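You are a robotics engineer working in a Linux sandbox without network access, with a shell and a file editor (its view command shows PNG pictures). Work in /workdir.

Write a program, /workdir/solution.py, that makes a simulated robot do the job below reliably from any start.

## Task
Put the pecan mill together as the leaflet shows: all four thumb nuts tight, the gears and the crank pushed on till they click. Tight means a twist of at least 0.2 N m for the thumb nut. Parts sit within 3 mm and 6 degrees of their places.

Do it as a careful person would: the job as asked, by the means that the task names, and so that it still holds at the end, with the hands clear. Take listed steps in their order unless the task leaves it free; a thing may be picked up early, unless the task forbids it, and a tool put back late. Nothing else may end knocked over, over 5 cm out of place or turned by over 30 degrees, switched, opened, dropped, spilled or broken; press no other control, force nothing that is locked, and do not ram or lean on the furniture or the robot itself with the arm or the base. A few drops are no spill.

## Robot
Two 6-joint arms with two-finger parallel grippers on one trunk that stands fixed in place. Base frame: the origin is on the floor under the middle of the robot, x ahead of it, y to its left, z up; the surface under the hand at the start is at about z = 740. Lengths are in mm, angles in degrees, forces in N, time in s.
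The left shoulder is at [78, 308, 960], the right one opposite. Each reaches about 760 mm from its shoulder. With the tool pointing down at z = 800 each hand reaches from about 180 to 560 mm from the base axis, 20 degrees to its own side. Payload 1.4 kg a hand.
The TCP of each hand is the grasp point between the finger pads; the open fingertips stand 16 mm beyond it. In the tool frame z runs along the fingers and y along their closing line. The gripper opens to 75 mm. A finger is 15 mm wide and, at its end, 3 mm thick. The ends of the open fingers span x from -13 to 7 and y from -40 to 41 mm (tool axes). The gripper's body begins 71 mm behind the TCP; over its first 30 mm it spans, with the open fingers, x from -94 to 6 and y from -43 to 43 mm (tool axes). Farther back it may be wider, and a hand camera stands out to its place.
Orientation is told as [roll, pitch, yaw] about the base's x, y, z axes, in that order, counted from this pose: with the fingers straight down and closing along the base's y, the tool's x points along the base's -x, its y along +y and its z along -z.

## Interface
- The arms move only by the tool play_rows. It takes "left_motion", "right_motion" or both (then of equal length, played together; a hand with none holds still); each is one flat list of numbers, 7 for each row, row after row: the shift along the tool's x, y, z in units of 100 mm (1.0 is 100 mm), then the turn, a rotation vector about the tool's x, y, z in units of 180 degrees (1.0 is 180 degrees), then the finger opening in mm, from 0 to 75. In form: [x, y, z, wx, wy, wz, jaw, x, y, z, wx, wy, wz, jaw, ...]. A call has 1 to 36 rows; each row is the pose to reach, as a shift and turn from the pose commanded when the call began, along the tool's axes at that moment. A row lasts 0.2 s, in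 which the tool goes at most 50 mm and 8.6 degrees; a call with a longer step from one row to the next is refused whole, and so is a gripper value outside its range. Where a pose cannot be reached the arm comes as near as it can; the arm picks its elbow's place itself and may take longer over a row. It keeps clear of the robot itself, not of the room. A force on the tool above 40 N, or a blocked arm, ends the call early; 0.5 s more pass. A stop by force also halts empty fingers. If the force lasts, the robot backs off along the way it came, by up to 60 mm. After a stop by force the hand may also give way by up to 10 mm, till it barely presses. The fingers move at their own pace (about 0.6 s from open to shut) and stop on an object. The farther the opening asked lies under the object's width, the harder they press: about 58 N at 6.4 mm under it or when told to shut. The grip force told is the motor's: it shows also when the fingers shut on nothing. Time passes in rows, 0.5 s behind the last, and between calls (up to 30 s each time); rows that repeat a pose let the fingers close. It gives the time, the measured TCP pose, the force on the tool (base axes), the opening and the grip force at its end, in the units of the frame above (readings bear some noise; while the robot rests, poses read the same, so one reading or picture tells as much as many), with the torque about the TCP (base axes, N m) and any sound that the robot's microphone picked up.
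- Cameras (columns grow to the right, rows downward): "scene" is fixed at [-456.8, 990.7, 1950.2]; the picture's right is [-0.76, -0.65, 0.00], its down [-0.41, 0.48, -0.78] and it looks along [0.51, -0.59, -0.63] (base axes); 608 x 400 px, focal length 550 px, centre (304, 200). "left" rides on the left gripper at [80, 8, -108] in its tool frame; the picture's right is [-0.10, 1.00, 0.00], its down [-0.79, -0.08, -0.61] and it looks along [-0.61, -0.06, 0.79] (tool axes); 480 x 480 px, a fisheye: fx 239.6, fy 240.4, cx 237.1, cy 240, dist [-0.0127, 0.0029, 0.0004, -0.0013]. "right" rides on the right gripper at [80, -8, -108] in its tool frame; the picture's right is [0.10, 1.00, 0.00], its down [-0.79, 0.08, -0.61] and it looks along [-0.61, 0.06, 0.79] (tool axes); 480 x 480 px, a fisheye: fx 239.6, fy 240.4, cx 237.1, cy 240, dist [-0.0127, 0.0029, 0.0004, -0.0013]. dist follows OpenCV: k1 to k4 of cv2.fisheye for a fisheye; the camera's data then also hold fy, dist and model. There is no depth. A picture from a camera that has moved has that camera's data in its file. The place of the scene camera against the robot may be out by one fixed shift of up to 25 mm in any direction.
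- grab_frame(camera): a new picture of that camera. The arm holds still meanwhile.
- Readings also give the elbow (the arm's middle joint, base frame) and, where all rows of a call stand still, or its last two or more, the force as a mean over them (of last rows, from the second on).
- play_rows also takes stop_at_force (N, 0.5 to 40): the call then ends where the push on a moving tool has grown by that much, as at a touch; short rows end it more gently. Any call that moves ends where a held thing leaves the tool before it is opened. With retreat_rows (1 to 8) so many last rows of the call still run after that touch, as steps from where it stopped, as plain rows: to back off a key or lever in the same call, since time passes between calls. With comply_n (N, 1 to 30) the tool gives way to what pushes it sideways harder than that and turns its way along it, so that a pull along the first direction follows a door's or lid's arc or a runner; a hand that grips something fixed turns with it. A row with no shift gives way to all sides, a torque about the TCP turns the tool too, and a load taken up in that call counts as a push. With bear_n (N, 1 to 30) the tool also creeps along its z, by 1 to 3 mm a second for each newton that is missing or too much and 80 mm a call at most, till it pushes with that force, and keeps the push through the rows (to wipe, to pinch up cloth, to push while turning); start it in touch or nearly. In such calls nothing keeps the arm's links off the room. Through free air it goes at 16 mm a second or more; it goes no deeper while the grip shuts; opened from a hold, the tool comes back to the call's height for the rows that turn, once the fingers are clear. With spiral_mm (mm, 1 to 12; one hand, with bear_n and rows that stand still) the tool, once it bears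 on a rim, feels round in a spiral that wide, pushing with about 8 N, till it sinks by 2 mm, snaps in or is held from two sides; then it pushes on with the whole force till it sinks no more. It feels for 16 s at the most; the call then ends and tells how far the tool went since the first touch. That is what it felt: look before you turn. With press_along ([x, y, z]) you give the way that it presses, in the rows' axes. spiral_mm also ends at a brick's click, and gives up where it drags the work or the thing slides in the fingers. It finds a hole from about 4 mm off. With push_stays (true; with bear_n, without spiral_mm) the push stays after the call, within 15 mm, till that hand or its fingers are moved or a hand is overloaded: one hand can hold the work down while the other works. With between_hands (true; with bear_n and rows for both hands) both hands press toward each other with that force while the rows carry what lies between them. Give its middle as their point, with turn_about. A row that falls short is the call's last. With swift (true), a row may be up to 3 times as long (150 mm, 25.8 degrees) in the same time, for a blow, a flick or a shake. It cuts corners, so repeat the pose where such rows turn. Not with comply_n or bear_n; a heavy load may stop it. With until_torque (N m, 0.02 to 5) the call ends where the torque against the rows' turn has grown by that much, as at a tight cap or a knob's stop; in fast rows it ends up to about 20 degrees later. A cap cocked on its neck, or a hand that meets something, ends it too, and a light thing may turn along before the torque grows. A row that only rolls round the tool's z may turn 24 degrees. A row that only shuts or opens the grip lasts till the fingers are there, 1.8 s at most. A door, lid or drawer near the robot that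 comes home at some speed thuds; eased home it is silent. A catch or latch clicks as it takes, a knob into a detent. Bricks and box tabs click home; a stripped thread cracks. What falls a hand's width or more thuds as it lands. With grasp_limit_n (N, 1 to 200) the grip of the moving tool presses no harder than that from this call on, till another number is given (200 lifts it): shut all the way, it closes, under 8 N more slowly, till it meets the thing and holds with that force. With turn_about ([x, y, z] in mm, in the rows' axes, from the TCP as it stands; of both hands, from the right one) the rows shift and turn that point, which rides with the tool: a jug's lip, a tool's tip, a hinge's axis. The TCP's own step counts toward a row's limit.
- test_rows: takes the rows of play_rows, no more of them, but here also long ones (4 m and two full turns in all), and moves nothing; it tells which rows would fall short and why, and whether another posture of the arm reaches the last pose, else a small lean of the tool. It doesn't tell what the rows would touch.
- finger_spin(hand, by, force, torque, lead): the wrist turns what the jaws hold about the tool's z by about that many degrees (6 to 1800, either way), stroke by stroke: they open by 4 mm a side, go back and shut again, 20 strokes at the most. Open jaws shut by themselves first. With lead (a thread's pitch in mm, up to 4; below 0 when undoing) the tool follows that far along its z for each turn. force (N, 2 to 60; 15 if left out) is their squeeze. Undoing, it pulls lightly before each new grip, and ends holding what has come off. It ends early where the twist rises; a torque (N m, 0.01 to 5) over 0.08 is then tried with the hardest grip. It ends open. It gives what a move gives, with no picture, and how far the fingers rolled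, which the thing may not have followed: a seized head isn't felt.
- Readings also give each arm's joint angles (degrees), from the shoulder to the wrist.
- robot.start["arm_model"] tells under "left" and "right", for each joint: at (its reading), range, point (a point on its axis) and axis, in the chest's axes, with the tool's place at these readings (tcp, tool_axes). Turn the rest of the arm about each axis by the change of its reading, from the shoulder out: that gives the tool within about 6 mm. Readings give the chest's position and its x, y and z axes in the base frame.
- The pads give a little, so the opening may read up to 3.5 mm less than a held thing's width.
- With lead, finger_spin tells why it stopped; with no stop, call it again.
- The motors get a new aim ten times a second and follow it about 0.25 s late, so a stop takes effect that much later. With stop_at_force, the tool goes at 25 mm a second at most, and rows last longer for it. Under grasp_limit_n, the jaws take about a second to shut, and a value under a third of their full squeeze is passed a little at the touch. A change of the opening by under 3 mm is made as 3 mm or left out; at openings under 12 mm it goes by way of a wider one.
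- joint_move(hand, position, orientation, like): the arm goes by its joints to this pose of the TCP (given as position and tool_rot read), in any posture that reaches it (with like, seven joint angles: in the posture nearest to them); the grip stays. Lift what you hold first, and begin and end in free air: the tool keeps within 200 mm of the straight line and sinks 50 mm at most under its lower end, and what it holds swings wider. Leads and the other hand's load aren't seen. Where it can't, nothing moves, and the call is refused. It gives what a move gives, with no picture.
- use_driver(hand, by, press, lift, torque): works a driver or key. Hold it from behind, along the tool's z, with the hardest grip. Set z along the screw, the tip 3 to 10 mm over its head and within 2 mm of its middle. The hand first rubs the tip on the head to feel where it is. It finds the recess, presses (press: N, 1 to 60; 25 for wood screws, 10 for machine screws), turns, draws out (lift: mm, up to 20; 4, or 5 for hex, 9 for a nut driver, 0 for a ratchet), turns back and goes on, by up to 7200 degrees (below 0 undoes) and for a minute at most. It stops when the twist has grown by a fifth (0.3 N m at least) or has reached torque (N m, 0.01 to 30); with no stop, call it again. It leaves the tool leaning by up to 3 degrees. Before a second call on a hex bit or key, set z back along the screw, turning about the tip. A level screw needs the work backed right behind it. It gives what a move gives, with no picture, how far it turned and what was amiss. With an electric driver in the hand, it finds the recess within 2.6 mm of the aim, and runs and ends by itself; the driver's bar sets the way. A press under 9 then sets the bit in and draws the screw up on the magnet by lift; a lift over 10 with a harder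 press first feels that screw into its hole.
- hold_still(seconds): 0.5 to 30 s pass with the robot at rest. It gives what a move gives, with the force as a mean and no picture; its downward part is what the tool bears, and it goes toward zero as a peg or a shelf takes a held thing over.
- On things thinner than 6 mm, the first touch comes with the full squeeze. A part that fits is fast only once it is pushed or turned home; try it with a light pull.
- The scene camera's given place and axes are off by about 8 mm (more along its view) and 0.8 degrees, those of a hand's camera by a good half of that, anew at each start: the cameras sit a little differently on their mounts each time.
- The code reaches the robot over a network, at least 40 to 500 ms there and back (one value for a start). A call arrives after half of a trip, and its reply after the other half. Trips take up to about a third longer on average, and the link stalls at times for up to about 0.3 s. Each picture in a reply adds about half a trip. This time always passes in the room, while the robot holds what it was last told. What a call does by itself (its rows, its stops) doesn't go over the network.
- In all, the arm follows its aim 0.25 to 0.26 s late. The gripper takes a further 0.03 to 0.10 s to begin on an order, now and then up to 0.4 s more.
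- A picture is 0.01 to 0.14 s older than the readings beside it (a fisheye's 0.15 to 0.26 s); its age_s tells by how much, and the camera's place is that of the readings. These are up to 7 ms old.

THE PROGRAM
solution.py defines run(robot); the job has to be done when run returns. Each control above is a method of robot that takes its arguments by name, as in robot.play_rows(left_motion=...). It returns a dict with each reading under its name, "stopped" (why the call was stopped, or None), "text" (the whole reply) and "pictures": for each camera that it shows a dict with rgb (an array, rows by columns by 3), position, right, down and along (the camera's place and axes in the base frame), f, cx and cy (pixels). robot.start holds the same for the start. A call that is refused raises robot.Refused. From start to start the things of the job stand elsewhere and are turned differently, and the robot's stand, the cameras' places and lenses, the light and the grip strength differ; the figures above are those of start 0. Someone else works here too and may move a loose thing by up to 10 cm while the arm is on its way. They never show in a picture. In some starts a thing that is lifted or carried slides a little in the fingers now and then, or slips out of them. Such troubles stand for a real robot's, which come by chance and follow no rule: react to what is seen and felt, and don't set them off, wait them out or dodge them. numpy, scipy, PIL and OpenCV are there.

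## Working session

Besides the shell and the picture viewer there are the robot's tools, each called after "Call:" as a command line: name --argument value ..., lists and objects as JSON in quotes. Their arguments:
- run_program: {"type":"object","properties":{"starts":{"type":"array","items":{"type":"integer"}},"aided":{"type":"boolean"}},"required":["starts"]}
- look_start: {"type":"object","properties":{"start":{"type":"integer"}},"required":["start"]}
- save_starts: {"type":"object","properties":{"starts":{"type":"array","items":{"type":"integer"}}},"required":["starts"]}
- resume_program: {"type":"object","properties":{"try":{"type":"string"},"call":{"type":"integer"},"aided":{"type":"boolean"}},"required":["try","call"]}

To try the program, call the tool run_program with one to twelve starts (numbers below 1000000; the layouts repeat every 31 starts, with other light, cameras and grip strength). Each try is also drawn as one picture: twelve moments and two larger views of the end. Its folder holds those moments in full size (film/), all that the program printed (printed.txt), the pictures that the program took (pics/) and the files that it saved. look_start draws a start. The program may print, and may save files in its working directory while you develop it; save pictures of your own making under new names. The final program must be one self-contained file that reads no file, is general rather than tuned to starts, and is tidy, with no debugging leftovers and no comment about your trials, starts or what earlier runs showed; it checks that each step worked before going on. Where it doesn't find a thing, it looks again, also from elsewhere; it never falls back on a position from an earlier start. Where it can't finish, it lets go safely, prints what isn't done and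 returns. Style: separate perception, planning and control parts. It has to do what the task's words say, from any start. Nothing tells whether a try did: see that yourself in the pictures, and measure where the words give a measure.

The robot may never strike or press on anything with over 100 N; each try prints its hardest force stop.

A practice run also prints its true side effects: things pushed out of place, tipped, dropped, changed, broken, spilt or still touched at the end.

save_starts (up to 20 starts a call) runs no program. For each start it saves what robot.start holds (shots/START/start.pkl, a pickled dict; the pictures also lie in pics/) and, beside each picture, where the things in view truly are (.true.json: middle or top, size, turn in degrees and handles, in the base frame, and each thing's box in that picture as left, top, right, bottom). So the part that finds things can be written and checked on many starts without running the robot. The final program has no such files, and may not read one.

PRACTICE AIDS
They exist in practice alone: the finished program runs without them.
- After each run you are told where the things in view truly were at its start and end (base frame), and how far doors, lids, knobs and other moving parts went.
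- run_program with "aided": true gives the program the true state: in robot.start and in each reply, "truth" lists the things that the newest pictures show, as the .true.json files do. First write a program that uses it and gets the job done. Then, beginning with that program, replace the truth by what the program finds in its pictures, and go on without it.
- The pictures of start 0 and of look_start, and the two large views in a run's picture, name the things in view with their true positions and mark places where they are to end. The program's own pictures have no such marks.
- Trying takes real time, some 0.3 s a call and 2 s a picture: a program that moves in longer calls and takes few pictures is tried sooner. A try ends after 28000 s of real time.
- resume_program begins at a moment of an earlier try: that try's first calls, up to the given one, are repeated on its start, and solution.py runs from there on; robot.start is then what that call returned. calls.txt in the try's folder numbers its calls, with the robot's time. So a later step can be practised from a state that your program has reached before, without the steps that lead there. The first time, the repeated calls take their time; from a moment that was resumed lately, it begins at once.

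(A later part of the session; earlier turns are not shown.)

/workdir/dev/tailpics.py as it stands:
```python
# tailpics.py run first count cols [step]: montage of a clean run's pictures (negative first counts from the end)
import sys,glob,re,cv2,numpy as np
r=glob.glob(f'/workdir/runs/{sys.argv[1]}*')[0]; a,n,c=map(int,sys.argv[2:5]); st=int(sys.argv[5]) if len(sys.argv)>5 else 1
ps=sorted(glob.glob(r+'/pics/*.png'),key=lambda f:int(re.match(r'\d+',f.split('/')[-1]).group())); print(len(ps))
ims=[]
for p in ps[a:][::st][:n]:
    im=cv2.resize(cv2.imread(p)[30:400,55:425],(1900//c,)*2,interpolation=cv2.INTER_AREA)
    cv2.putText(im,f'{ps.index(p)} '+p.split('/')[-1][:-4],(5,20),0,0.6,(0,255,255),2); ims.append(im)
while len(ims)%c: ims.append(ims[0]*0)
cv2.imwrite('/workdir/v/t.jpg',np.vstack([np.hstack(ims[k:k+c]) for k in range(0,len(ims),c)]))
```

```bash
cd /workdir; cat src/60_control.py
```

```text
# ---------------------------------------------------------------- control: one arm

FRICTION = np.array([0.22, 0.7, 0.42, 0.45, 0.45, 0.45])  # degrees by which each joint trails its aim


class Trouble(Exception):
    """A step has not worked out."""


class Stopped(Trouble):
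    """The robot has ended a move early."""


class NoWay(Trouble):
    """A hand cannot get to a pose."""


class OutOfReach(Trouble):
    """The hands cannot work at a seat as the mill stands."""


class Awkward(Trouble):
    """A step has not worked out in a way that the arm's posture may have to do with."""


class MillAstray(Trouble):
    """The mill does not show where it should."""


class PartAstray(Trouble):
    def __init__(self, part):
        super().__init__(f"the {part.kind.name} is not where it was")
        self.part = part


class Link:
    """The robot, with its newest readings and the sounds that it has heard."""

    def __init__(self, robot):
        self.robot, self.reply, self.heard = robot, robot.start, ""

    def play(self, **arguments):
        """Plays rows. Gives why they have ended early, if they have."""
        try:
            self.reply = self.robot.play_rows(**arguments)
        except self.robot.Refused as refusal:
            raise Trouble("the robot refuses a move") from refusal
        self.heard += "".join(line for line in self.reply["text"].splitlines() if "heard" in line)
        count_call(self.reply)  #D
        return self.reply["stopped"] or next((line for line in self.reply["text"].splitlines() if "out of reach" in line), None)

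    @property
    def clicked(self):
        return "snap" in self.heard or "click" in self.heard

    def move(self, hand, tool, joints):
        """Sends a hand to a pose by its joints. False if the robot refuses."""
        angles = Rotation.from_matrix(tool[:3, :3] * (-1, 1, -1)).as_euler("xyz", degrees=True)
        try:
            self.reply = self.robot.joint_move(hand=hand, position=tool[:3, 3].tolist(), orientation=angles.tolist(),
                                               like=np.insert(joints, 2, 0).tolist())
        except self.robot.Refused:
            log("  refused", str(sys.exc_info()[1])[:150])  #D
            return False
        count_call(self.reply)  #D
        return not self.reply["stopped"]

    def picture(self, camera):
        count_call(None)  #D
        return self.robot.grab_frame(camera=camera)["pictures"][camera]


class Hand:
    """One arm and its gripper. Poses are true ones.

    Rows count from `aim`, which is what the soft joints were last told. It is `adrift` while it is known but roughly.
    """

    def __init__(self, link, name):
        self.link, self.name, self.side, self.jaw, self.hold = link, name, SIDES[name], OPEN, None
        self.aim, self.goal, self.adrift, self.trim = self.joints, self.joints, True, np.zeros(6)
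        self.bumps, self.lookouts = [], []  # joint positions at which it has been stopped, and from which it has looked round
        self.arm = Arm(self.side, inv(self.read_pose) @ camera_pose(link.reply["pictures"][name]))

    def read(self, what):
        return np.array(self.link.reply[f"{self.name}_{what}"], float)

    @property
    def read_pose(self):
        rotation = Rotation.from_euler("xyz", self.read("tool_rot"), degrees=True).as_matrix()
        return pose(self.read("position"), rotation * (-1, 1, -1))

    @property
    def joints(self):
        told = np.delete(self.read("joint angles"), 2)
        return told + np.clip(np.nan_to_num(solve(self.side, self.read_pose) - told), -0.05, 0.05)

    @property
    def tool(self):
        return self.arm.tool(self.joints)

    @property
    def lag(self):
        return gap(self.tool, self.arm.tool(self.goal))[0]

    @property
    def width(self):
        return float(self.read("grip_width"))

    def twist(self, axis):
        """The torque that the hand bears about the z axis of a pose."""
        lever = (self.tool - axis)[:3, 3] / 1000
        return (self.read("wrist_torque") + np.cross(lever, self.read("force"))) @ axis[:3, 2]

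    def rows(self, aims, jaws):
        here = inv(chain(self.side, self.aim)[1])
        steps = pose_step(here @ chain(self.side, np.array(aims))[1])
        return np.c_[steps / (100, 100, 100, 180, 180, 180), jaws].ravel().tolist()

    def fine_steps(self, aims, last, millimetres=48.0, degrees=8.4):
        """For each aim the steps through joint space, each short enough for a row, that lead to it."""
        steps = []
        for aim in aims:
            for count in range(1, 200):
                way = last + np.linspace(0, 1, count + 1)[:, None] * (aim - last)
                tools = chain(self.side, way)[1]
                far, wide = gap(tools[:-1], tools[1:])
                if far.max() < millimetres and wide.max() < degrees:
                    break
            steps.append(way[1:])
            last = aim
        return steps

    def play(self, aims, jaw=None):
        """Runs through joint aims, with one opening for all or for each."""
        steps = self.fine_steps(np.clip(aims, LIMITS[:, 0], LIMITS[:, 1]), self.aim)
        jaws = np.broadcast_to(np.clip(self.jaw if jaw is None else jaw, 0, OPEN), len(steps))
        aims, jaws = np.vstack(steps), np.repeat(jaws, [len(s) for s in steps])
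        for k in range(0, len(aims), 36):
            rows = slice(k, k + 36)
            stop = self.link.play(**{f"{self.name}_motion": self.rows(aims[rows], jaws[rows])})
            if stop:
                log("  STOP", self.name, "at", self.joints, "rows", aims[rows][0], aims[rows][-1], [l for l in self.link.reply["text"].splitlines() if "reach" in l or "stop" in l][:2])  #D
                self.note_stop(stop, np.vstack([self.aim, aims[rows]]), jaws[rows])
                raise Stopped(f"the {self.name} arm stopped: {stop}")
            self.aim, self.jaw = aims[rows][-1], float(jaws[rows][-1])

    def note_stop(self, stop, aims, jaws):
        """Works out what the arm has last been told when rows through some aims have ended early."""
        row = min(int(re.findall(r"row (\d+)", f"{stop} row {len(jaws)}")[0]), len(jaws))
        self.aim, self.goal, self.jaw, self.adrift = self.joints, self.joints, float(jaws[row - 1]), True
        if not self.link.reply["stopped"]:  # the row has fallen short
            way = np.linspace(aims[row - 1], aims[row], 11)
            self.aim = way[np.linalg.norm(way - self.joints, axis=1).argmin()]
        self.anchor(self.straining(self.joints, np.zeros(3)))

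    def anchor(self, aim):
        """Sets an aim near by outright, if the robot allows it."""
        if self.link.move(self.name, chain(self.side, aim)[1], aim):
            log("  anchor", self.name, self.aim - aim, self.joints - aim)  #D
            self.aim, self.adrift = aim, False

    def straining(self, joints, force, torque=(0, 0, 0)):
        """The aim at which the arm bears its load at a joint position, and exerts a force and a torque."""
        if np.isnan(joints).any():
            raise Awkward(f"the {self.name} arm is too short")
        weight, centre = self.hold.load if self.hold else (0.0, np.zeros(3))
        lever = chain(self.side, joints)[1][:3, :3] @ centre / 1000
        return strained(self.side, joints, force + weight * Z, torque + np.cross(lever, weight * Z)) + self.trim

    def follow(self, way, force=(0, 0, 0), jaw=None):
        """Runs through joint positions, aiming beyond each by the joints' friction."""
        aims, at, lead = [], self.joints, np.zeros(6)
        for joints in way:
            moving = abs(joints - at) > 0.08
            at, lead = np.where(moving, joints, at), np.where(moving, np.sign(joints - at) * FRICTION, lead)
            aims.append(self.straining(joints, force) + lead)
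        self.goal = np.array(way[-1])
        self.play(aims, jaw)

    def travel(self, waypoints, jaw=None, pace=35.0):
        """Goes through joint waypoints, so many mm a row, slowing down at each. The fingers move on the later half of the way."""
        self.trim, way = np.zeros(6), [self.goal]
        if self.adrift:
            self.anchor(self.straining(self.joints, np.zeros(3)))
        for steps in self.fine_steps(waypoints, self.goal, pace, pace / 5.4):
            way += list(steps[:-1])
            way += [way[-1] + (steps[-1] - way[-1]) * share for share in (0.55, 0.8, 0.93, 1.0)]
        self.follow(way[1:], jaw=None if jaw is None else np.where(np.arange(1, len(way)) < len(way) / 2, self.jaw, jaw))
        if self.adrift or self.lag > 15:
            self.anchor(self.aim)
        if self.lag > 30:
            self.goal = self.joints
            raise Stopped(f"the {self.name} arm is held back")

    def retrace(self, waypoints):
        """Takes note of where the arm has been stopped on a way, and goes back a little along it."""
        steps = np.vstack([joint_line(a, b) for a, b in zip(waypoints, waypoints[1:])])
        reached = np.linalg.norm(steps - self.joints, axis=1).argmin()
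        self.bumps += [self.joints, steps[reached]]
        self.travel([steps[max(reached - 8, 0)]], pace=14)

    def glide(self, *tools, pace=4.0, **options):
        """Moves the tool straight through poses, so many mm a row."""
        way = []
        for start, end in zip([self.arm.tool(self.goal), *tools], tools):
            far, wide = gap(start, end)
            way += [blend(start, end, s) for s in np.linspace(0, 1, int(max(far, 2 * wide) / pace) + 2)[1:]]
        self.follow(self.arm.joints(np.array(way + way[-1:])), **options)

    def arrive(self, tool, way_in, within=0.8):
        """Comes to a pose along a short way, again and again, trimming the aim by what it misses."""
        across = np.eye(3) - 0.75 * np.outer(unit(way_in), unit(way_in))
        for _ in range(4):
            self.glide(shift(*-way_in) @ tool, tool, pace=3)
            if np.linalg.norm(across @ (self.tool - tool)[:3, 3]) < within:
                break
            self.trim = np.clip(self.trim + 0.8 * (self.goal - self.joints), -1, 1)

    def lean(self, tool, force, torque=(0, 0, 0)):
        """Builds up a push at a pose."""
        goal = self.arm.joints(tool)
        last, aim, self.goal = self.aim, self.straining(goal, force, torque), goal
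        self.play([last + (aim - last) * min(1, k / 4) for k in range(1, 7)])

    def relax(self):
        """Stops pushing, where the hand is."""
        self.trim = np.zeros(6)
        with suppress(Stopped):
            self.lean(self.tool, np.zeros(3))

    def grip(self, jaw):
        self.play([self.aim] * 2, jaw)

    def withdraw(self, distance=50.0):
        """Draws back along the fingers, as far as the arm allows."""
        tools = backed(self.arm.tool(self.goal)[None], np.linspace(0, distance, 11))[0]
        free = (leeway(self.arm.joints(tools)) > 0) & (clearance(carried(tools, hand_balls(OPEN)), [(ROBOT, np.eye(4))], floor=0) > -3)
        with suppress(Stopped):
            self.glide(tools[max(np.cumprod(free).sum() - 1, 0)], pace=6)

    def release(self, jaw, distance=50.0):
        """Lets go of something that stands firm, and draws back."""
        self.relax()
        with suppress(Stopped):
            self.grip(jaw)
        self.withdraw(distance)

    def look(self):
        return View(self.link.picture(self.name), self.arm, self.width)


class Hold:
    """A part in a hand: the grip as it was meant, as it was taken, and as the newest picture shows it."""

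    def __init__(self, arm, part, grip, miss):
        self.arm, self.part, self.kind, self.meant = arm, part, part.kind, grip
        self.taken = grip.tool @ step_pose(miss * (1, 0, 1, 0, 1, 0))  # shutting fingers centre a part and square it
        self.grip, self.cost, self.matches, self.lost = grip._replace(tool=self.taken), 0.0, [], False
        self.doubt = 2.0 if part.kind in (WHITE, BLUE) else 1.0  # bearings show only their narrow sides

    @property
    def load(self):
        return self.kind.weight, apply(inv(self.grip.tool), self.kind.shape.centre)
```

```bash
cd /workdir; cat src/66_fitting.py
```

```text
# ---------------------------------------------------------------- control: work on the mill

DRAG_FORCE, DRAG_RADIUS = 9.0, 0.075  # the frame's friction on the bench (N), and how far from its middle that acts (m)
DRAG_GIVE = 6.0  # mm by which the arm and the grip give way in a drag


def grasp_mill(shop, hand, tool, jaw, back):
    """Shuts a hand on the mill at a pose in its axes, coming from so far back. Gives the mill's place as that hand sees it."""
    planned = shop.bench.mill
    shop.go(hand, planned @ tool @ shift(z=-back), jaw)
    mill = shop.look_at_mill(hand, hand.look())
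    if gap(planned, mill)[0] > 15:
        raise Trouble("the mill stands a little elsewhere")
    hand.arrive(mill @ tool @ shift(z=6 - back), 6 * (mill @ tool)[:3, 2], 2.5)
    hand.glide(mill @ tool, pace=3)
    log("  grasp mill", pose_step(inv(mill @ tool) @ hand.tool))  #D
    hand.grip(0)
    if hand.width < EMPTY:
        raise Trouble("the fingers have missed the mill")
    return mill


def drag(shop, way):
    """Slides the frame along a way, or along as much of it as one grip allows. False if no grip allows any."""
    bench = shop.bench
    arm, grip, count = plan_drag(shop.arms, bench, way, bench.clutter)
    if not arm:
        arm, grip, count = plan_drag(shop.arms, bench, way, [])
    if not arm:
        return False
    log("drag", arm.side, grip.width, count, len(way), "to", way[count - 1][:2, 3].round(), round(yaw_of(way[count - 1])))  #D
    hand = shop.call(arm)
    bench.tried[MILL].append(grip.tool)
    held = inv(upright(grasp_mill(shop, hand, grip.tool, grip.width + DRAG_SLACK, DRAG_HOVER))) @ hand.tool
    places = [blend(a, b, share) for a, b in zip(way, way[1:count]) for share in (0.5, 1)]
    far, wide = gap(*places[-2:])
    beyond, extra = blend(*places[-2:], 1 + DRAG_GIVE / (far + 1.3 * wide + 0.5)), np.zeros(3)
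    places += [beyond] * 5
    try:
        for here, there in zip([way[0]] + places, places):
            if here is not there:
                step, angle = (there - here)[:3, 3] / 1000, np.radians(wrap(yaw_of(there) - yaw_of(here)))
                rate = np.hypot(np.linalg.norm(step), DRAG_RADIUS * angle) + 1e-6
                force = DRAG_FORCE * step / rate
                torque = DRAG_FORCE * DRAG_RADIUS ** 2 * angle / rate + np.cross(-there[:3, :3] @ held[:3, 3] / 1000, force)[2]
            pull = force + np.r_[extra[:2], 6.0]
            hand.lean(there @ held, pull, (torque + extra[2]) * Z + np.cross(-0.025 * Z, pull))
            rise = (hand.tool - there @ held)[2, 3]
            miss = np.r_[(there @ held - hand.tool)[:2, 3], wrap(yaw_of(there) - yaw_of(hand.tool @ inv(held)))]
            extra = np.clip(0.95 * extra + miss * (0.15, 0.15, 0.06) * (2 if there is beyond else 1), (-12, -12, -1.2), (12, 12, 1.2))
            log("  drag", miss, round(rise, 1), extra, hand.read("force"), hand.width, true_mill_now(shop))  #D
            if np.linalg.norm(miss[:2]) > 60:
                raise Trouble("the mill does not follow the hand")
            if rise > 10:  # it begins to tip
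                hand.lean(shift(z=-rise) @ shift(*-0.1 * rise * force) @ hand.tool, np.zeros(3))
                break
            if there is beyond and np.linalg.norm(miss * (1, 1, 1.3)) < 3.5:
                break
    finally:
        bench.mill = upright(hand.tool @ inv(held))
        hand.release(grip.width + DRAG_SLACK, DRAG_HOVER)
    bench.tried[MILL].pop()
    bench.mill = upright(shop.look_at_mill(hand, hand.look(), 8, 3))
    return True


def stand_mill(shop):
    """Stands the frame where the hands reach all its seats, and clears the room round it."""
    bench, goal, drags, reconsidered = shop.bench, None, 0, False
    for _ in range(16):
        if holder(shop):
            set_aside(shop, holder(shop), bench.mill, footprint((LANE, bench.mill)))
        drags *= goal is not None
        shove = plan_shove(shop.arms, bench, goal, drags)
        if not shove:
            raise Trouble("there is no place for the mill within reach")
        goal = shove.way[-1]
        log("shove", goal[:2, 3].round(), round(yaw_of(goal)), len(shove.way), [p.kind.name for p in shove.in_the_way])  #D
        for part in dict.fromkeys(shove.in_the_way + stranded(shop.arms, bench, goal, bench.loose)):
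            if not move_aside(shop, part, goal, shove.kept_free) and part in shove.in_the_way:
                bench.fixed.append(part)
        if any(part in bench.fixed for part in shove.in_the_way):
            goal = None
        elif sum(gap(bench.mill, goal)) < 0.1:
            if reconsidered or not hemmed_in(shop.arms, bench):
                return
            goal, reconsidered = None, True
        elif (drags := drags + 1) > 5 or not drag(shop, shove.way):
            bench.shunned.append(goal)
            goal = None
    raise Trouble("the mill does not come to its place")


HOPS = (0, 3, -3, 6, 0, -6)  # mm toward the camera, which tells a held part's distance the least


class Insertion:
    """A held part on its way into a seat."""

    def __init__(self, hand, seat, mill, stop):
        self.hand, self.seat, self.grip = hand, seat, hand.hold.grip.tool
        self.goal, self.out, self.probes = mill @ stop, mill[:3, :3] @ seat.out, 0
        self.across = unit(np.cross(self.out, (self.goal @ self.grip @ hand.arm.mount - self.goal)[:3, 3] + 0.1 * X))

    @property
    def short(self):
        return self.out @ (self.hand.tool @ inv(self.grip) - self.goal)[:3, 3]

    def move_to(self, short):
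        self.hand.glide(shift(*short * self.out) @ self.goal @ self.grip, pace=2.5)

    def probe(self, hop, short):
        """Hops aside and feels round in a spiral, pressing lightly and twisting to and fro. True if the part sinks."""
        step, shares = hop * np.cross(self.across, self.out), np.linspace(0, 1, 27)[1:]
        place = shift(*step + short * self.out) @ self.goal
        if self.probes:
            self.hand.glide(shift(*4 * self.out) @ self.hand.tool, shift(*4 * self.out) @ place @ self.grip, pace=2)
        places = [pose(place[:3, 3] + 4.5 * r * turn(self.out, angle) @ self.across,
                       turn(self.out, self.seat.twist * r * np.sin(np.radians(1.7 * angle))) @ place[:3, :3])
                  for r, angle in zip(np.sqrt(shares) * np.minimum(1, 13 * (1 - shares)), 810 * shares + 110 * self.probes)]
        self.hand.follow(self.hand.arm.joints(np.array(places) @ self.grip), -min(1.7 + 0.4 * self.probes, 3) * self.out)
        self.probes += 1
        log("  probe", hop, round(self.short, 1), self.goal[:3, :3].T @ (self.hand.tool @ inv(self.grip) - shift(*short * self.out) @ self.goal)[:3, 3])  #D
        if self.short < short - 3:
            self.goal = shift(*step) @ self.goal
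        return self.short < short - 3

    def feel_in(self):
        """Lets the part in along its way, feeling round wherever it catches. True if it gets there."""
        for _ in range(30):
            aim = max(self.short - 8, -3)
            self.move_to(aim)
            short = self.short
            log("  in", round(aim, 1), round(short, 1), self.goal[:3, :3].T @ (self.hand.tool @ inv(self.grip) - shift(*short * self.out) @ self.goal)[:3, 3])  #D
            if short > max(aim + 4, 2):
                for hop in HOPS[:max(10 - self.probes, 0)]:
                    if self.probe(hop, short):
                        break
                    if self.seat.kind is not NUT and self.is_in():
                        return True
                else:
                    break
            elif aim == -3:
                break
        return self.is_in()

    def is_in(self, spare=0.0):
        """A picture tells the depth too roughly to show that a part has gone onto a stud or a shaft."""
        return self.short < self.seat.play + spare and (self.seat not in NUT_SEATS + PRESS_SEATS or self.is_captive())

    def is_captive(self):
        """True if the part stays where it is when it is pushed lightly to all sides."""
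        here, sides = self.hand.tool, np.array([self.across, np.cross(self.across, self.out)])
        ends = []
        for side in (sides[0], -sides[0], sides[1], -sides[1]):
            self.hand.glide(shift(*8 * side) @ here, pace=3)
            ends.append((self.hand.tool - here)[:3, 3] @ side)
        forth, back = np.reshape(ends, (2, 2)).T
        log("  captive", forth, back, round(self.short, 1))  #D
        self.hand.glide(shift(*(forth - back) / 2 @ sides) @ here, pace=3)
        return max(forth + back) < (7 if self.seat.kind is NUT else 9)

    def draw_out(self):
        """Draws the part back out with a light pull. False if it sticks."""
        while (short := self.short) < self.seat.lead - 4:
            with suppress(Trouble):
                self.move_to(min(short + 10, self.seat.lead + 3))
            log("  out", round(self.short, 1))  #D
            if self.short < short + 2:
                return False
        return True


def take_aim(shop, hand):
    """Measures the held part and the mill in one picture, and gives the mill's place."""
    view = hand.look()
    if check_hold(hand, view):
        raise Trouble(f"the {hand.hold.kind.name} has slid in the fingers")
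    return shop.look_at_mill(hand, view)


def look_from_aside(shop, hand, mill):
    """Lets the other hand measure a held part against the mill. A hand's own camera tells its distance and lean but roughly."""
    hold, helper, bench = hand.hold, shop.other(hand), shop.bench
    place, fingers = hand.tool @ inv(hold.grip.tool), (hand_shape(round(hand.width)), hand.tool)
    spot = apply(place, hold.kind.shape.centre)
    choices = shop.vantages(helper, spot, CLOSE, bench.things())
    rays = spot - (helper.arm.tool(choices) @ helper.arm.mount)[:, :3, 3]
    merits = abs(unit(rays) @ hand.tool[:3, 1]) - np.linalg.norm(rays, axis=1) / 600
    for joints in choices[np.argsort(-merits)[:30:10]]:
        with suppress(NoWay, Stopped):
            shop.go(helper, joints, SLIM)
            view = helper.look()
            there, mill_match = sight_mill(view, bench, shop.calibration, [(hold.kind.shape, place), fingers])
            tool, match = sight_grip(view, hold.kind, hold.grip.tool, there @ inv(mill) @ hand.tool, fingers[0], bench.things())
            log("  aside", round(merits.max(), 2), round(mill_match, 2), round(match, 2), pose_step(inv(hold.grip.tool) @ tool))  #D
            if mill_match > 0.45 and match > 0.75:
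                hold.grip, hold.taken, hold.doubt = hold.grip._replace(tool=tool), tool, 0.3
                break
    shop.park(helper)


def insert(shop, hand, seat, stop):
    """Brings a held part to its stop, and gives that insertion."""
    hold, mill, mouth = hand.hold, shop.bench.mill, seat.lead * seat.out
    log("insert", seat.kind.name, hand.name, "z", (mill @ stop @ hold.grip.tool)[:3, 2])  #D

    def out_by(step):
        return mill @ shift(*step) @ stop @ hold.grip.tool

    shop.go(shop.call(hand.arm), out_by(seat.hover))
    for again in range(3):
        mill = take_aim(shop, hand)
        if again or hold.doubt > 1:
            look_from_aside(shop, hand, mill)
        hand.arrive(out_by(0.7 * mouth + 0.3 * seat.hover), 0.7 * mill[:3, :3] @ (mouth - seat.hover))
        mill = take_aim(shop, hand)
        hand.glide(out_by(0.2 * mouth + 0.8 * seat.hover), out_by(mouth), pace=3)
        log("  mouth", apply(inv(mill) @ hand.tool @ inv(hold.grip.tool), seat.kind.shape.centre), true_seat(shop, seat, shift(*mouth) @ stop))  #D
        insertion = Insertion(hand, seat, mill, stop)
        with suppress(Trouble):
            if insertion.feel_in():
                return insertion
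        if hand.width < EMPTY:
            raise PartAstray(Part(seat.kind, mill @ stop))
        if not insertion.draw_out():
            if insertion.is_in(3):
                return insertion
            if seat.kind is NUT:  # it has caught under something
                hand.withdraw(20)
        hand.glide(out_by(seat.hover), pace=3)
    hold.lost = True
    raise Awkward(f"the {seat.kind.name} does not go in")


def look_at_seat(shop, view, seat, wanted):
    """The mill's place in a picture, and the step from a wanted place to a part that has been put in, if that shows."""
    bench = shop.bench
    mill = shop.look_at_mill(shop.hand(view.arm), view)
    seen, match = sight_part(view, seat.kind, mill @ bench.seated[seat], bench.things(seat), spread(2, 3, 3, 2, 2, 2))
    log("  confirm", seat.kind.name, round(match, 2), pose_step(inv(mill @ wanted) @ seen), true_seat(shop, seat, wanted))  #D
    return mill, pose_step(inv(mill @ wanted) @ seen) if match > {NUT: 0.72, LID: 0.98}.get(seat.kind, 0.6) else None


def shows_seated(shop, seat, hand=None):
    """Whether a part that has been let go shows in its seat: from where a hand is, or else from elsewhere."""
    bench, left = shop.bench, shop.bench.seated[seat]
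    limits = {NUT: (4, 4, 4, 5, 5), LID: (3, 3, 3, 3, 3)}.get(seat.kind, (5, 5, 9, 90, 90))

    def sits(view):
        for stop in [seat.place, left] if seat.kind is CRANK else [left]:  # a crank swings down
            bench.seated[seat] = stop
            with suppress(MillAstray):
                offset = look_at_seat(shop, view, seat, stop)[1]
                if offset is not None and (seat is BOX_START or np.all(abs(offset[:5]) < limits)):
                    return True
        return False

    return bool(hand and sits(hand.look())) or any(map(sits, shop.gaze_near((bench.mill @ left)[:3, 3], 5)))


def lies_askew(shop, seat):
    """Whether a part shows on the mill near its seat. If so, it is noted as a loose part."""
    bench = shop.bench
    for view in shop.gaze_near((bench.mill @ seat.place)[:3, 3], 5, CLOSE):
        mill = shop.look_at_mill(shop.hand(view.arm), view)
        seen, match = max((sight_part(view, seat.kind, mill @ seat.place @ turned, bench.things(), spread(10, 10, 4, 6, 6, 8))
                           for turned in SPINS[:6]), key=lambda sight: sight[1])
        log("  askew", round(match, 2), pose_step(inv(mill @ seat.place) @ seen), true_seat(shop, seat, seat.place))  #D
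        if match > 1.05:
            bench.add(seat.kind, bench.mill @ inv(mill) @ seen)
            return True
    return False


def confirm(shop, seat, hand=None):
    """Makes sure that a part which has been felt to go into its seat has stayed there."""
    if not shows_seated(shop, seat, hand):
        stop = shop.bench.seated.pop(seat)
        if seat is LID_SEAT and lies_askew(shop, seat):
            raise Trouble("the lid lies askew on the hopper")
        shop.search([(shop.bench.mill @ stop)[:3, 3]])
        if seat.kind not in shop.lacking():
            raise Trouble(f"the {seat.kind.name} has not stayed in its place")
        print(f"The {seat.kind.name} has been felt to go in; no picture shows it there, and none elsewhere.")
        log("UNSEEN", seat.kind.name)  #D
        shop.bench.seated[seat] = stop


def put_in(shop, seat):
    """Fetches a part, brings it into its seat and lets it go there."""
    if seat in shop.bench.seated:
        return confirm(shop, seat)
    hand, stop = fetch(shop, seat)
    shop.link.heard = ""
    insertion = insert(shop, hand, seat, stop)
    if seat in PRESS_SEATS:
        press_home(shop, insertion)
        stop = shift(*-3 * seat.out) @ stop
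    dev_askew(shop, hand, seat)  #D
    shop.bench.seated[seat], shop.bench.turned[seat] = stop, 0.0
    let_go(hand)
    hand.withdraw()
    confirm(shop, seat, hand)


def box_shows_home(shop, views):
    offsets = [look_at_seat(shop, view, BOX_START, BOX_SEAT.place)[1] for view in views]
    return abs(np.median([offset[1] for offset in offsets if offset is not None] or [np.inf])) < 2


def slide_box_home(shop):
    """Pushes the catch box all the way in with both fingertips, steering it to the middle."""
    bench = shop.bench
    if BOX_START not in bench.seated:
        put_in(shop, BOX_START)
    costs = onward_costs(shop.arms, BOX_PUSH, bench, BOX_START)
    if costs.min() == np.inf:
        raise OutOfReach("no hand reaches the catch box's front")
    side, k = np.unravel_index(costs.argmin(), costs.shape)
    hand, push = shop.call(shop.arms[side]), BOX_PUSH.kind.grips[k]
    log("push", hand.name, (bench.mill @ push.tool)[:3, 2], round(costs.min(), 1))  #D
    shop.go(hand, bench.mill @ shift(*BOX_PUSH.hover) @ BOX_SEAT.place @ push.tool, push.width + SEAT_SLACK)
    mill, offset = look_at_seat(shop, hand.look(), BOX_START, BOX_SEAT.place)
    if offset is None:
        offset = pose_step(inv(BOX_SEAT.place) @ bench.seated[BOX_START])
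    way = [mill @ shift(share * offset[0], y) @ BOX_SEAT.place @ push.tool for share, y in ((1, offset[1]), (0, -6), (0, 2))]
    hand.glide(*way, pace=3)
    hand.lean(way[-1], 4.5 * mill[:3, 1])
    left = -(inv(mill) @ hand.tool @ inv(push.tool) - BOX_SEAT.place)[1, 3]
    if push.width < 0 and left < -12:  # the shut fingers have slid off the knob, onto the box's front
        left += KNOB_OUT
    if left > -7:
        bench.seated[BOX_START] = shift(y=-max(left, 0)) @ BOX_SEAT.place
    hand.withdraw(35)
    log("  pushed", round(left, 1))  #D
    if not (-7 < left < 2.5 or box_shows_home(shop, [hand.look()])
            or box_shows_home(shop, shop.gaze_near((mill @ BOX_SEAT.place)[:3, 3] - 45 * mill[:3, 1], 4, CLOSE))):
        bench.spurned.append((hand.arm, push))
        raise Awkward("the catch box does not slide home")
    bench.seated[BOX_SEAT] = bench.seated.pop(BOX_START)


def press_against(shop, insertion, brace):
    """Pushes a part on, harder and harder, while the other hand holds the mill at a pose in its axes, if one is given."""
    hand, helper, out = insertion.hand, shop.other(insertion.hand), insertion.out
    try:
        if brace is not None:
            grasp_mill(shop, helper, brace, BRACE_JAW, 50)
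        steady = helper.tool
        for again in range(2):
            if again:
                insertion.probe(0, insertion.short)
            home = shift(*-3 * out) @ hand.tool
            for force in range(8, 18 if brace is None else 36, 4):
                if brace is not None and force % 8 == 0:
                    helper.lean(steady, bracing(-(force + 2) * out))
                hand.lean(home, -force * out)
                log("  press", force, brace is not None, (hand.tool - home)[:3, 3], hand.read("force"), (helper.tool - steady)[:3, 3], shop.link.heard)  #D
                if shop.link.clicked:
                    return
            hand.relax()
            helper.relax()
    finally:
        hand.relax()
        if helper.jaw in (0, BRACE_JAW) and brace is not None:
            helper.release(BRACE_JAW)


def press_home(shop, insertion):
    """Pushes a held gear or crank on till it clicks, while the other hand steadies the mill by its hopper."""
    hand, helper, failure = insertion.hand, shop.other(insertion.hand), OutOfReach
    hand.relax()
    choices = plan_braces(helper.arm, shop.bench.mill, hand.arm, hand.tool)
    log("  braces", len(choices), "short", round(insertion.short, 1), shop.link.heard)  #D
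    for brace in choices[:5:2] + [None]:
        if not shop.link.clicked and failure is OutOfReach:
            with suppress(Trouble):
                press_against(shop, insertion, brace)
                failure = OutOfReach if brace is None else Awkward
    if not shop.link.clicked:
        with suppress(Trouble):
            shop.park(helper)
        if insertion.draw_out():
            hand.hold.lost = True
            raise failure(f"the {hand.hold.kind.name} does not click")
        print(f"The {hand.hold.kind.name} holds against a pull, but no click has been heard.")


NUT_PITCH, NUT_RISE, TIGHT = 1.1, 7.0, 0.3  # mm a turn; mm from the thread's start to the plate; N m
LIGHT_JAW = 23.5  # holds a nut lightly enough to slip on it when it is snug


class Strokes:
    """Clockwise strokes on a nut, through some of a sweep's poses."""

    def __init__(self, hand, seat, mill, sweep, turned):
        self.hand, self.axis, self.tools, self.at, self.turned = hand, mill @ seat.place, mill @ sweep.tools, sweep.entry, turned
        self.deeper = 0.0  # mm by which the fingers reach beyond their poses

    @property
    def height(self):
        """How far the nut has yet to come down, by the count of its turns."""
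        return max(0.0, NUT_RISE - NUT_PITCH * self.turned)

    def make(self, first, last, jaw, anew=True):
        """Goes back with open fingers, if anew, and then forth. Gives the twist at the end, or None if the fingers have slipped off."""
        tools = shift(z=self.height) @ self.tools @ shift(z=self.deeper)
        way, low = [self.hand.arm.joints(shift(z=-dip) @ tools) for dip in (0, 3 * (jaw == LIGHT_JAW))]
        back = [self.at, *np.linspace(self.at, first, abs(self.at - first) + 1, dtype=int)] * anew
        shut, forth = [first] * anew * (1 if jaw else 3), [*range(first + 1, last + 1), last]
        try:
            self.hand.follow([*way[back + shut], *low[forth]], jaw=[SWEEP_JAW] * len(back) + [jaw] * len(shut + forth))
        except Stopped:
            self.at = int(abs(way - self.hand.joints).max(axis=1).argmin())
            return None
        self.at, self.turned = last, self.turned + (jaw < SWEEP_JAW) * (last - first) * SWEEP_STEP / 360
        return self.hand.twist(self.axis)

    def run_down(self):
        """Turns the nut with a light grip till it is snug. Fingers that catch only its rim reach deeper."""
        idle = self.make(0, len(self.tools) - 1, SWEEP_JAW) or 0.0
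        while self.turned < 8:
            twist = self.make(0, len(self.tools) - 1, LIGHT_JAW)
            log("  stroke", round(self.turned, 1), twist and round(twist - idle, 2), "w", self.hand.width)  #D
            slipped = twist is None or self.hand.width < LIGHT_JAW + 0.5
            if slipped and self.turned < 5.9 and self.deeper < 6:
                self.deeper += 2
            elif slipped or twist - idle > 0.12 and self.turned > 5:
                return

    def tighten(self, steps):
        """Turns the nut with the hardest grip, by so many poses at a time, till it resists enough. True if it does."""
        firsts = range(0, len(self.tools) - steps, steps)
        idle = [self.make(first, first + steps, SWEEP_JAW, not first) or 0.0 for first in firsts]
        for _ in range(3):
            rises = []
            for first, free in zip(firsts, idle):
                twist = self.make(first, first + steps, 0, not first)
                log("  hard", steps, first, round(self.turned, 1), twist and round(twist - free, 2), "w", self.hand.width, true_nut(DEV.shop, DEV.seat))  #D
                if twist is None or self.hand.width < 19:
                    return False
                rises.append(twist - free)
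                if rises[-1] > 1.4 * TIGHT or min([0, *rises][-2:]) > TIGHT:
                    return True
        return False


def screw_down(shop, seat):
    """Runs a nut down its stud and tightens it."""
    bench = shop.bench
    if seat not in bench.seated:
        put_in(shop, seat)
    sweep = plan_sweep(shop.arms, seat, bench.mill, bench.obstacles(seat))
    if not sweep.arm:
        raise OutOfReach("no hand can turn the thumb nut")
    hand, entry = shop.call(sweep.arm), sweep.tools[sweep.entry]
    log("screw", hand.name, len(sweep.tools), "tilt", round(np.degrees(np.arccos(-entry[2, 2]))))  #D
    DEV.shop, DEV.seat = shop, seat  #D
    shop.go(hand, bench.mill @ shift(z=SWEEP_HOVER) @ entry, SWEEP_JAW)
    mill = shop.look_at_mill(hand, hand.look())
    hand.arrive(mill @ shift(z=NUT_RISE + 13) @ entry, -8 * Z)
    mill = shop.look_at_mill(hand, hand.look())
    hand.glide(mill @ shift(z=NUT_RISE) @ entry, pace=2.5)
    strokes = Strokes(hand, seat, mill, sweep, bench.turned.get(seat, 0.0))
    try:
        strokes.run_down()
        tight = strokes.turned > 5 and any(map(strokes.tighten, (2, 3)))
    finally:
        bench.turned[seat] = min(strokes.turned, 5.5)
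        hand.relax()
        hand.grip(SWEEP_JAW)
        hand.glide(*(mill @ sweep.tools[np.linspace(strokes.at, sweep.entry, 6).round().astype(int)]),
                   mill @ shift(z=SWEEP_HOVER) @ entry, pace=8)
    bench.seated[seat] = shift(z=strokes.height) @ seat.place
    if not tight and not shows_seated(shop, seat, hand):
        raise PartAstray(Part(NUT, bench.mill @ bench.seated.pop(seat)))
    if not tight:
        raise Awkward("the thumb nut does not come tight")
```

```bash
cd /workdir; python3 dev/tailpics.py 049_start219 23 35 7; cp v/t.jpg v/t1.jpg; sed -n 60,200p runs/049_start219/calls.txt | awk '{printf "%s:%s:%s  ", $1,$2,substr($4,1,4)}'
```

```text
109
60:201.1:play  61:202.6:play  62:204.4:play  63:206.2:play  64:208.1:play  65:209.9:play  66:211.8:play  67:213.6:play  68:215.4:play  69:217.3:play  70:219.2:play  71:221.1:play  72:222.9:play  73:224.7:play  74:226.7:play  75:228.5:play  76:230.3:play  77:232.2:play  78:234.0:play  79:235.8:play  80:237.1:play  81:240.3:play  82:240.4:grab  83:274.7:play  84:279.4:play  85:279.5:grab  86:281.8:play  87:281.9:grab  88:284.1:play  89:285.4:play  90:287.6:play  91:287.7:grab  92:297.6:play  93:300.5:play  94:300.6:grab  95:302.8:play  96:305.6:play  97:308.4:play  98:311.3:play  99:311.4:grab  100:314.4:play  101:316.0:play  102:317.7:play  103:319.3:play  104:321.0:play  105:322.4:play  106:324.1:play  107:325.5:play  108:326.6:play  109:328.4:play  110:329.6:play  111:332.3:play  112:332.4:grab  113:339.7:play  114:345.3:play  115:345.4:grab  116:351.4:play  117:353.2:play  118:355.3:play  119:362.0:play  120:364.6:play  121:364.8:grab  122:366.8:play  123:366.9:grab  124:368.8:play  125:370.9:play  126:372.1:play  127:374.3:play  128:374.5:grab  129:381.4:play  130:381.6:grab  131:384.3:play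  132:385.9:play  133:387.8:play  134:389.0:play  135:391.9:play  136:399.9:play  137:401.4:play  138:401.5:grab  139:403.7:play  140:403.9:grab  141:405.9:play  142:407.1:play  143:409.3:play  144:409.4:grab  145:417.7:play  146:417.8:grab  147:424.6:play  148:424.8:grab  149:431.5:play  150:433.1:play  151:433.3:grab  152:435.5:play  153:437.1:play  154:438.6:play  155:440.3:play  156:441.9:play  157:443.6:play  158:445.2:play  159:446.9:play  160:448.5:play  161:449.5:play  162:451.4:play  163:452.8:play  164:455.4:play  165:455.6:grab  166:486.4:play  167:487.9:play  168:488.1:grab  169:490.1:play  170:490.2:grab  171:492.4:play  172:495.6:play  173:497.5:play  174:505.4:play  175:506.6:play  176:509.1:play  177:510.9:play  178:512.9:play  179:514.1:play  180:515.1:play  181:523.0:play  182:524.7:play  183:524.8:grab  184:532.9:play  185:538.1:play  186:538.3:grab  187:546.3:play  188:547.8:play  189:547.9:grab  190:553.3:play  191:553.4:grab  192:561.7:play  193:567.5:play  194:567.7:grab  195:569.2:play  196:569.4:grab  197:572.7:play  198:572.9:grab  199:575.0:play  200:575.2:grab  
```

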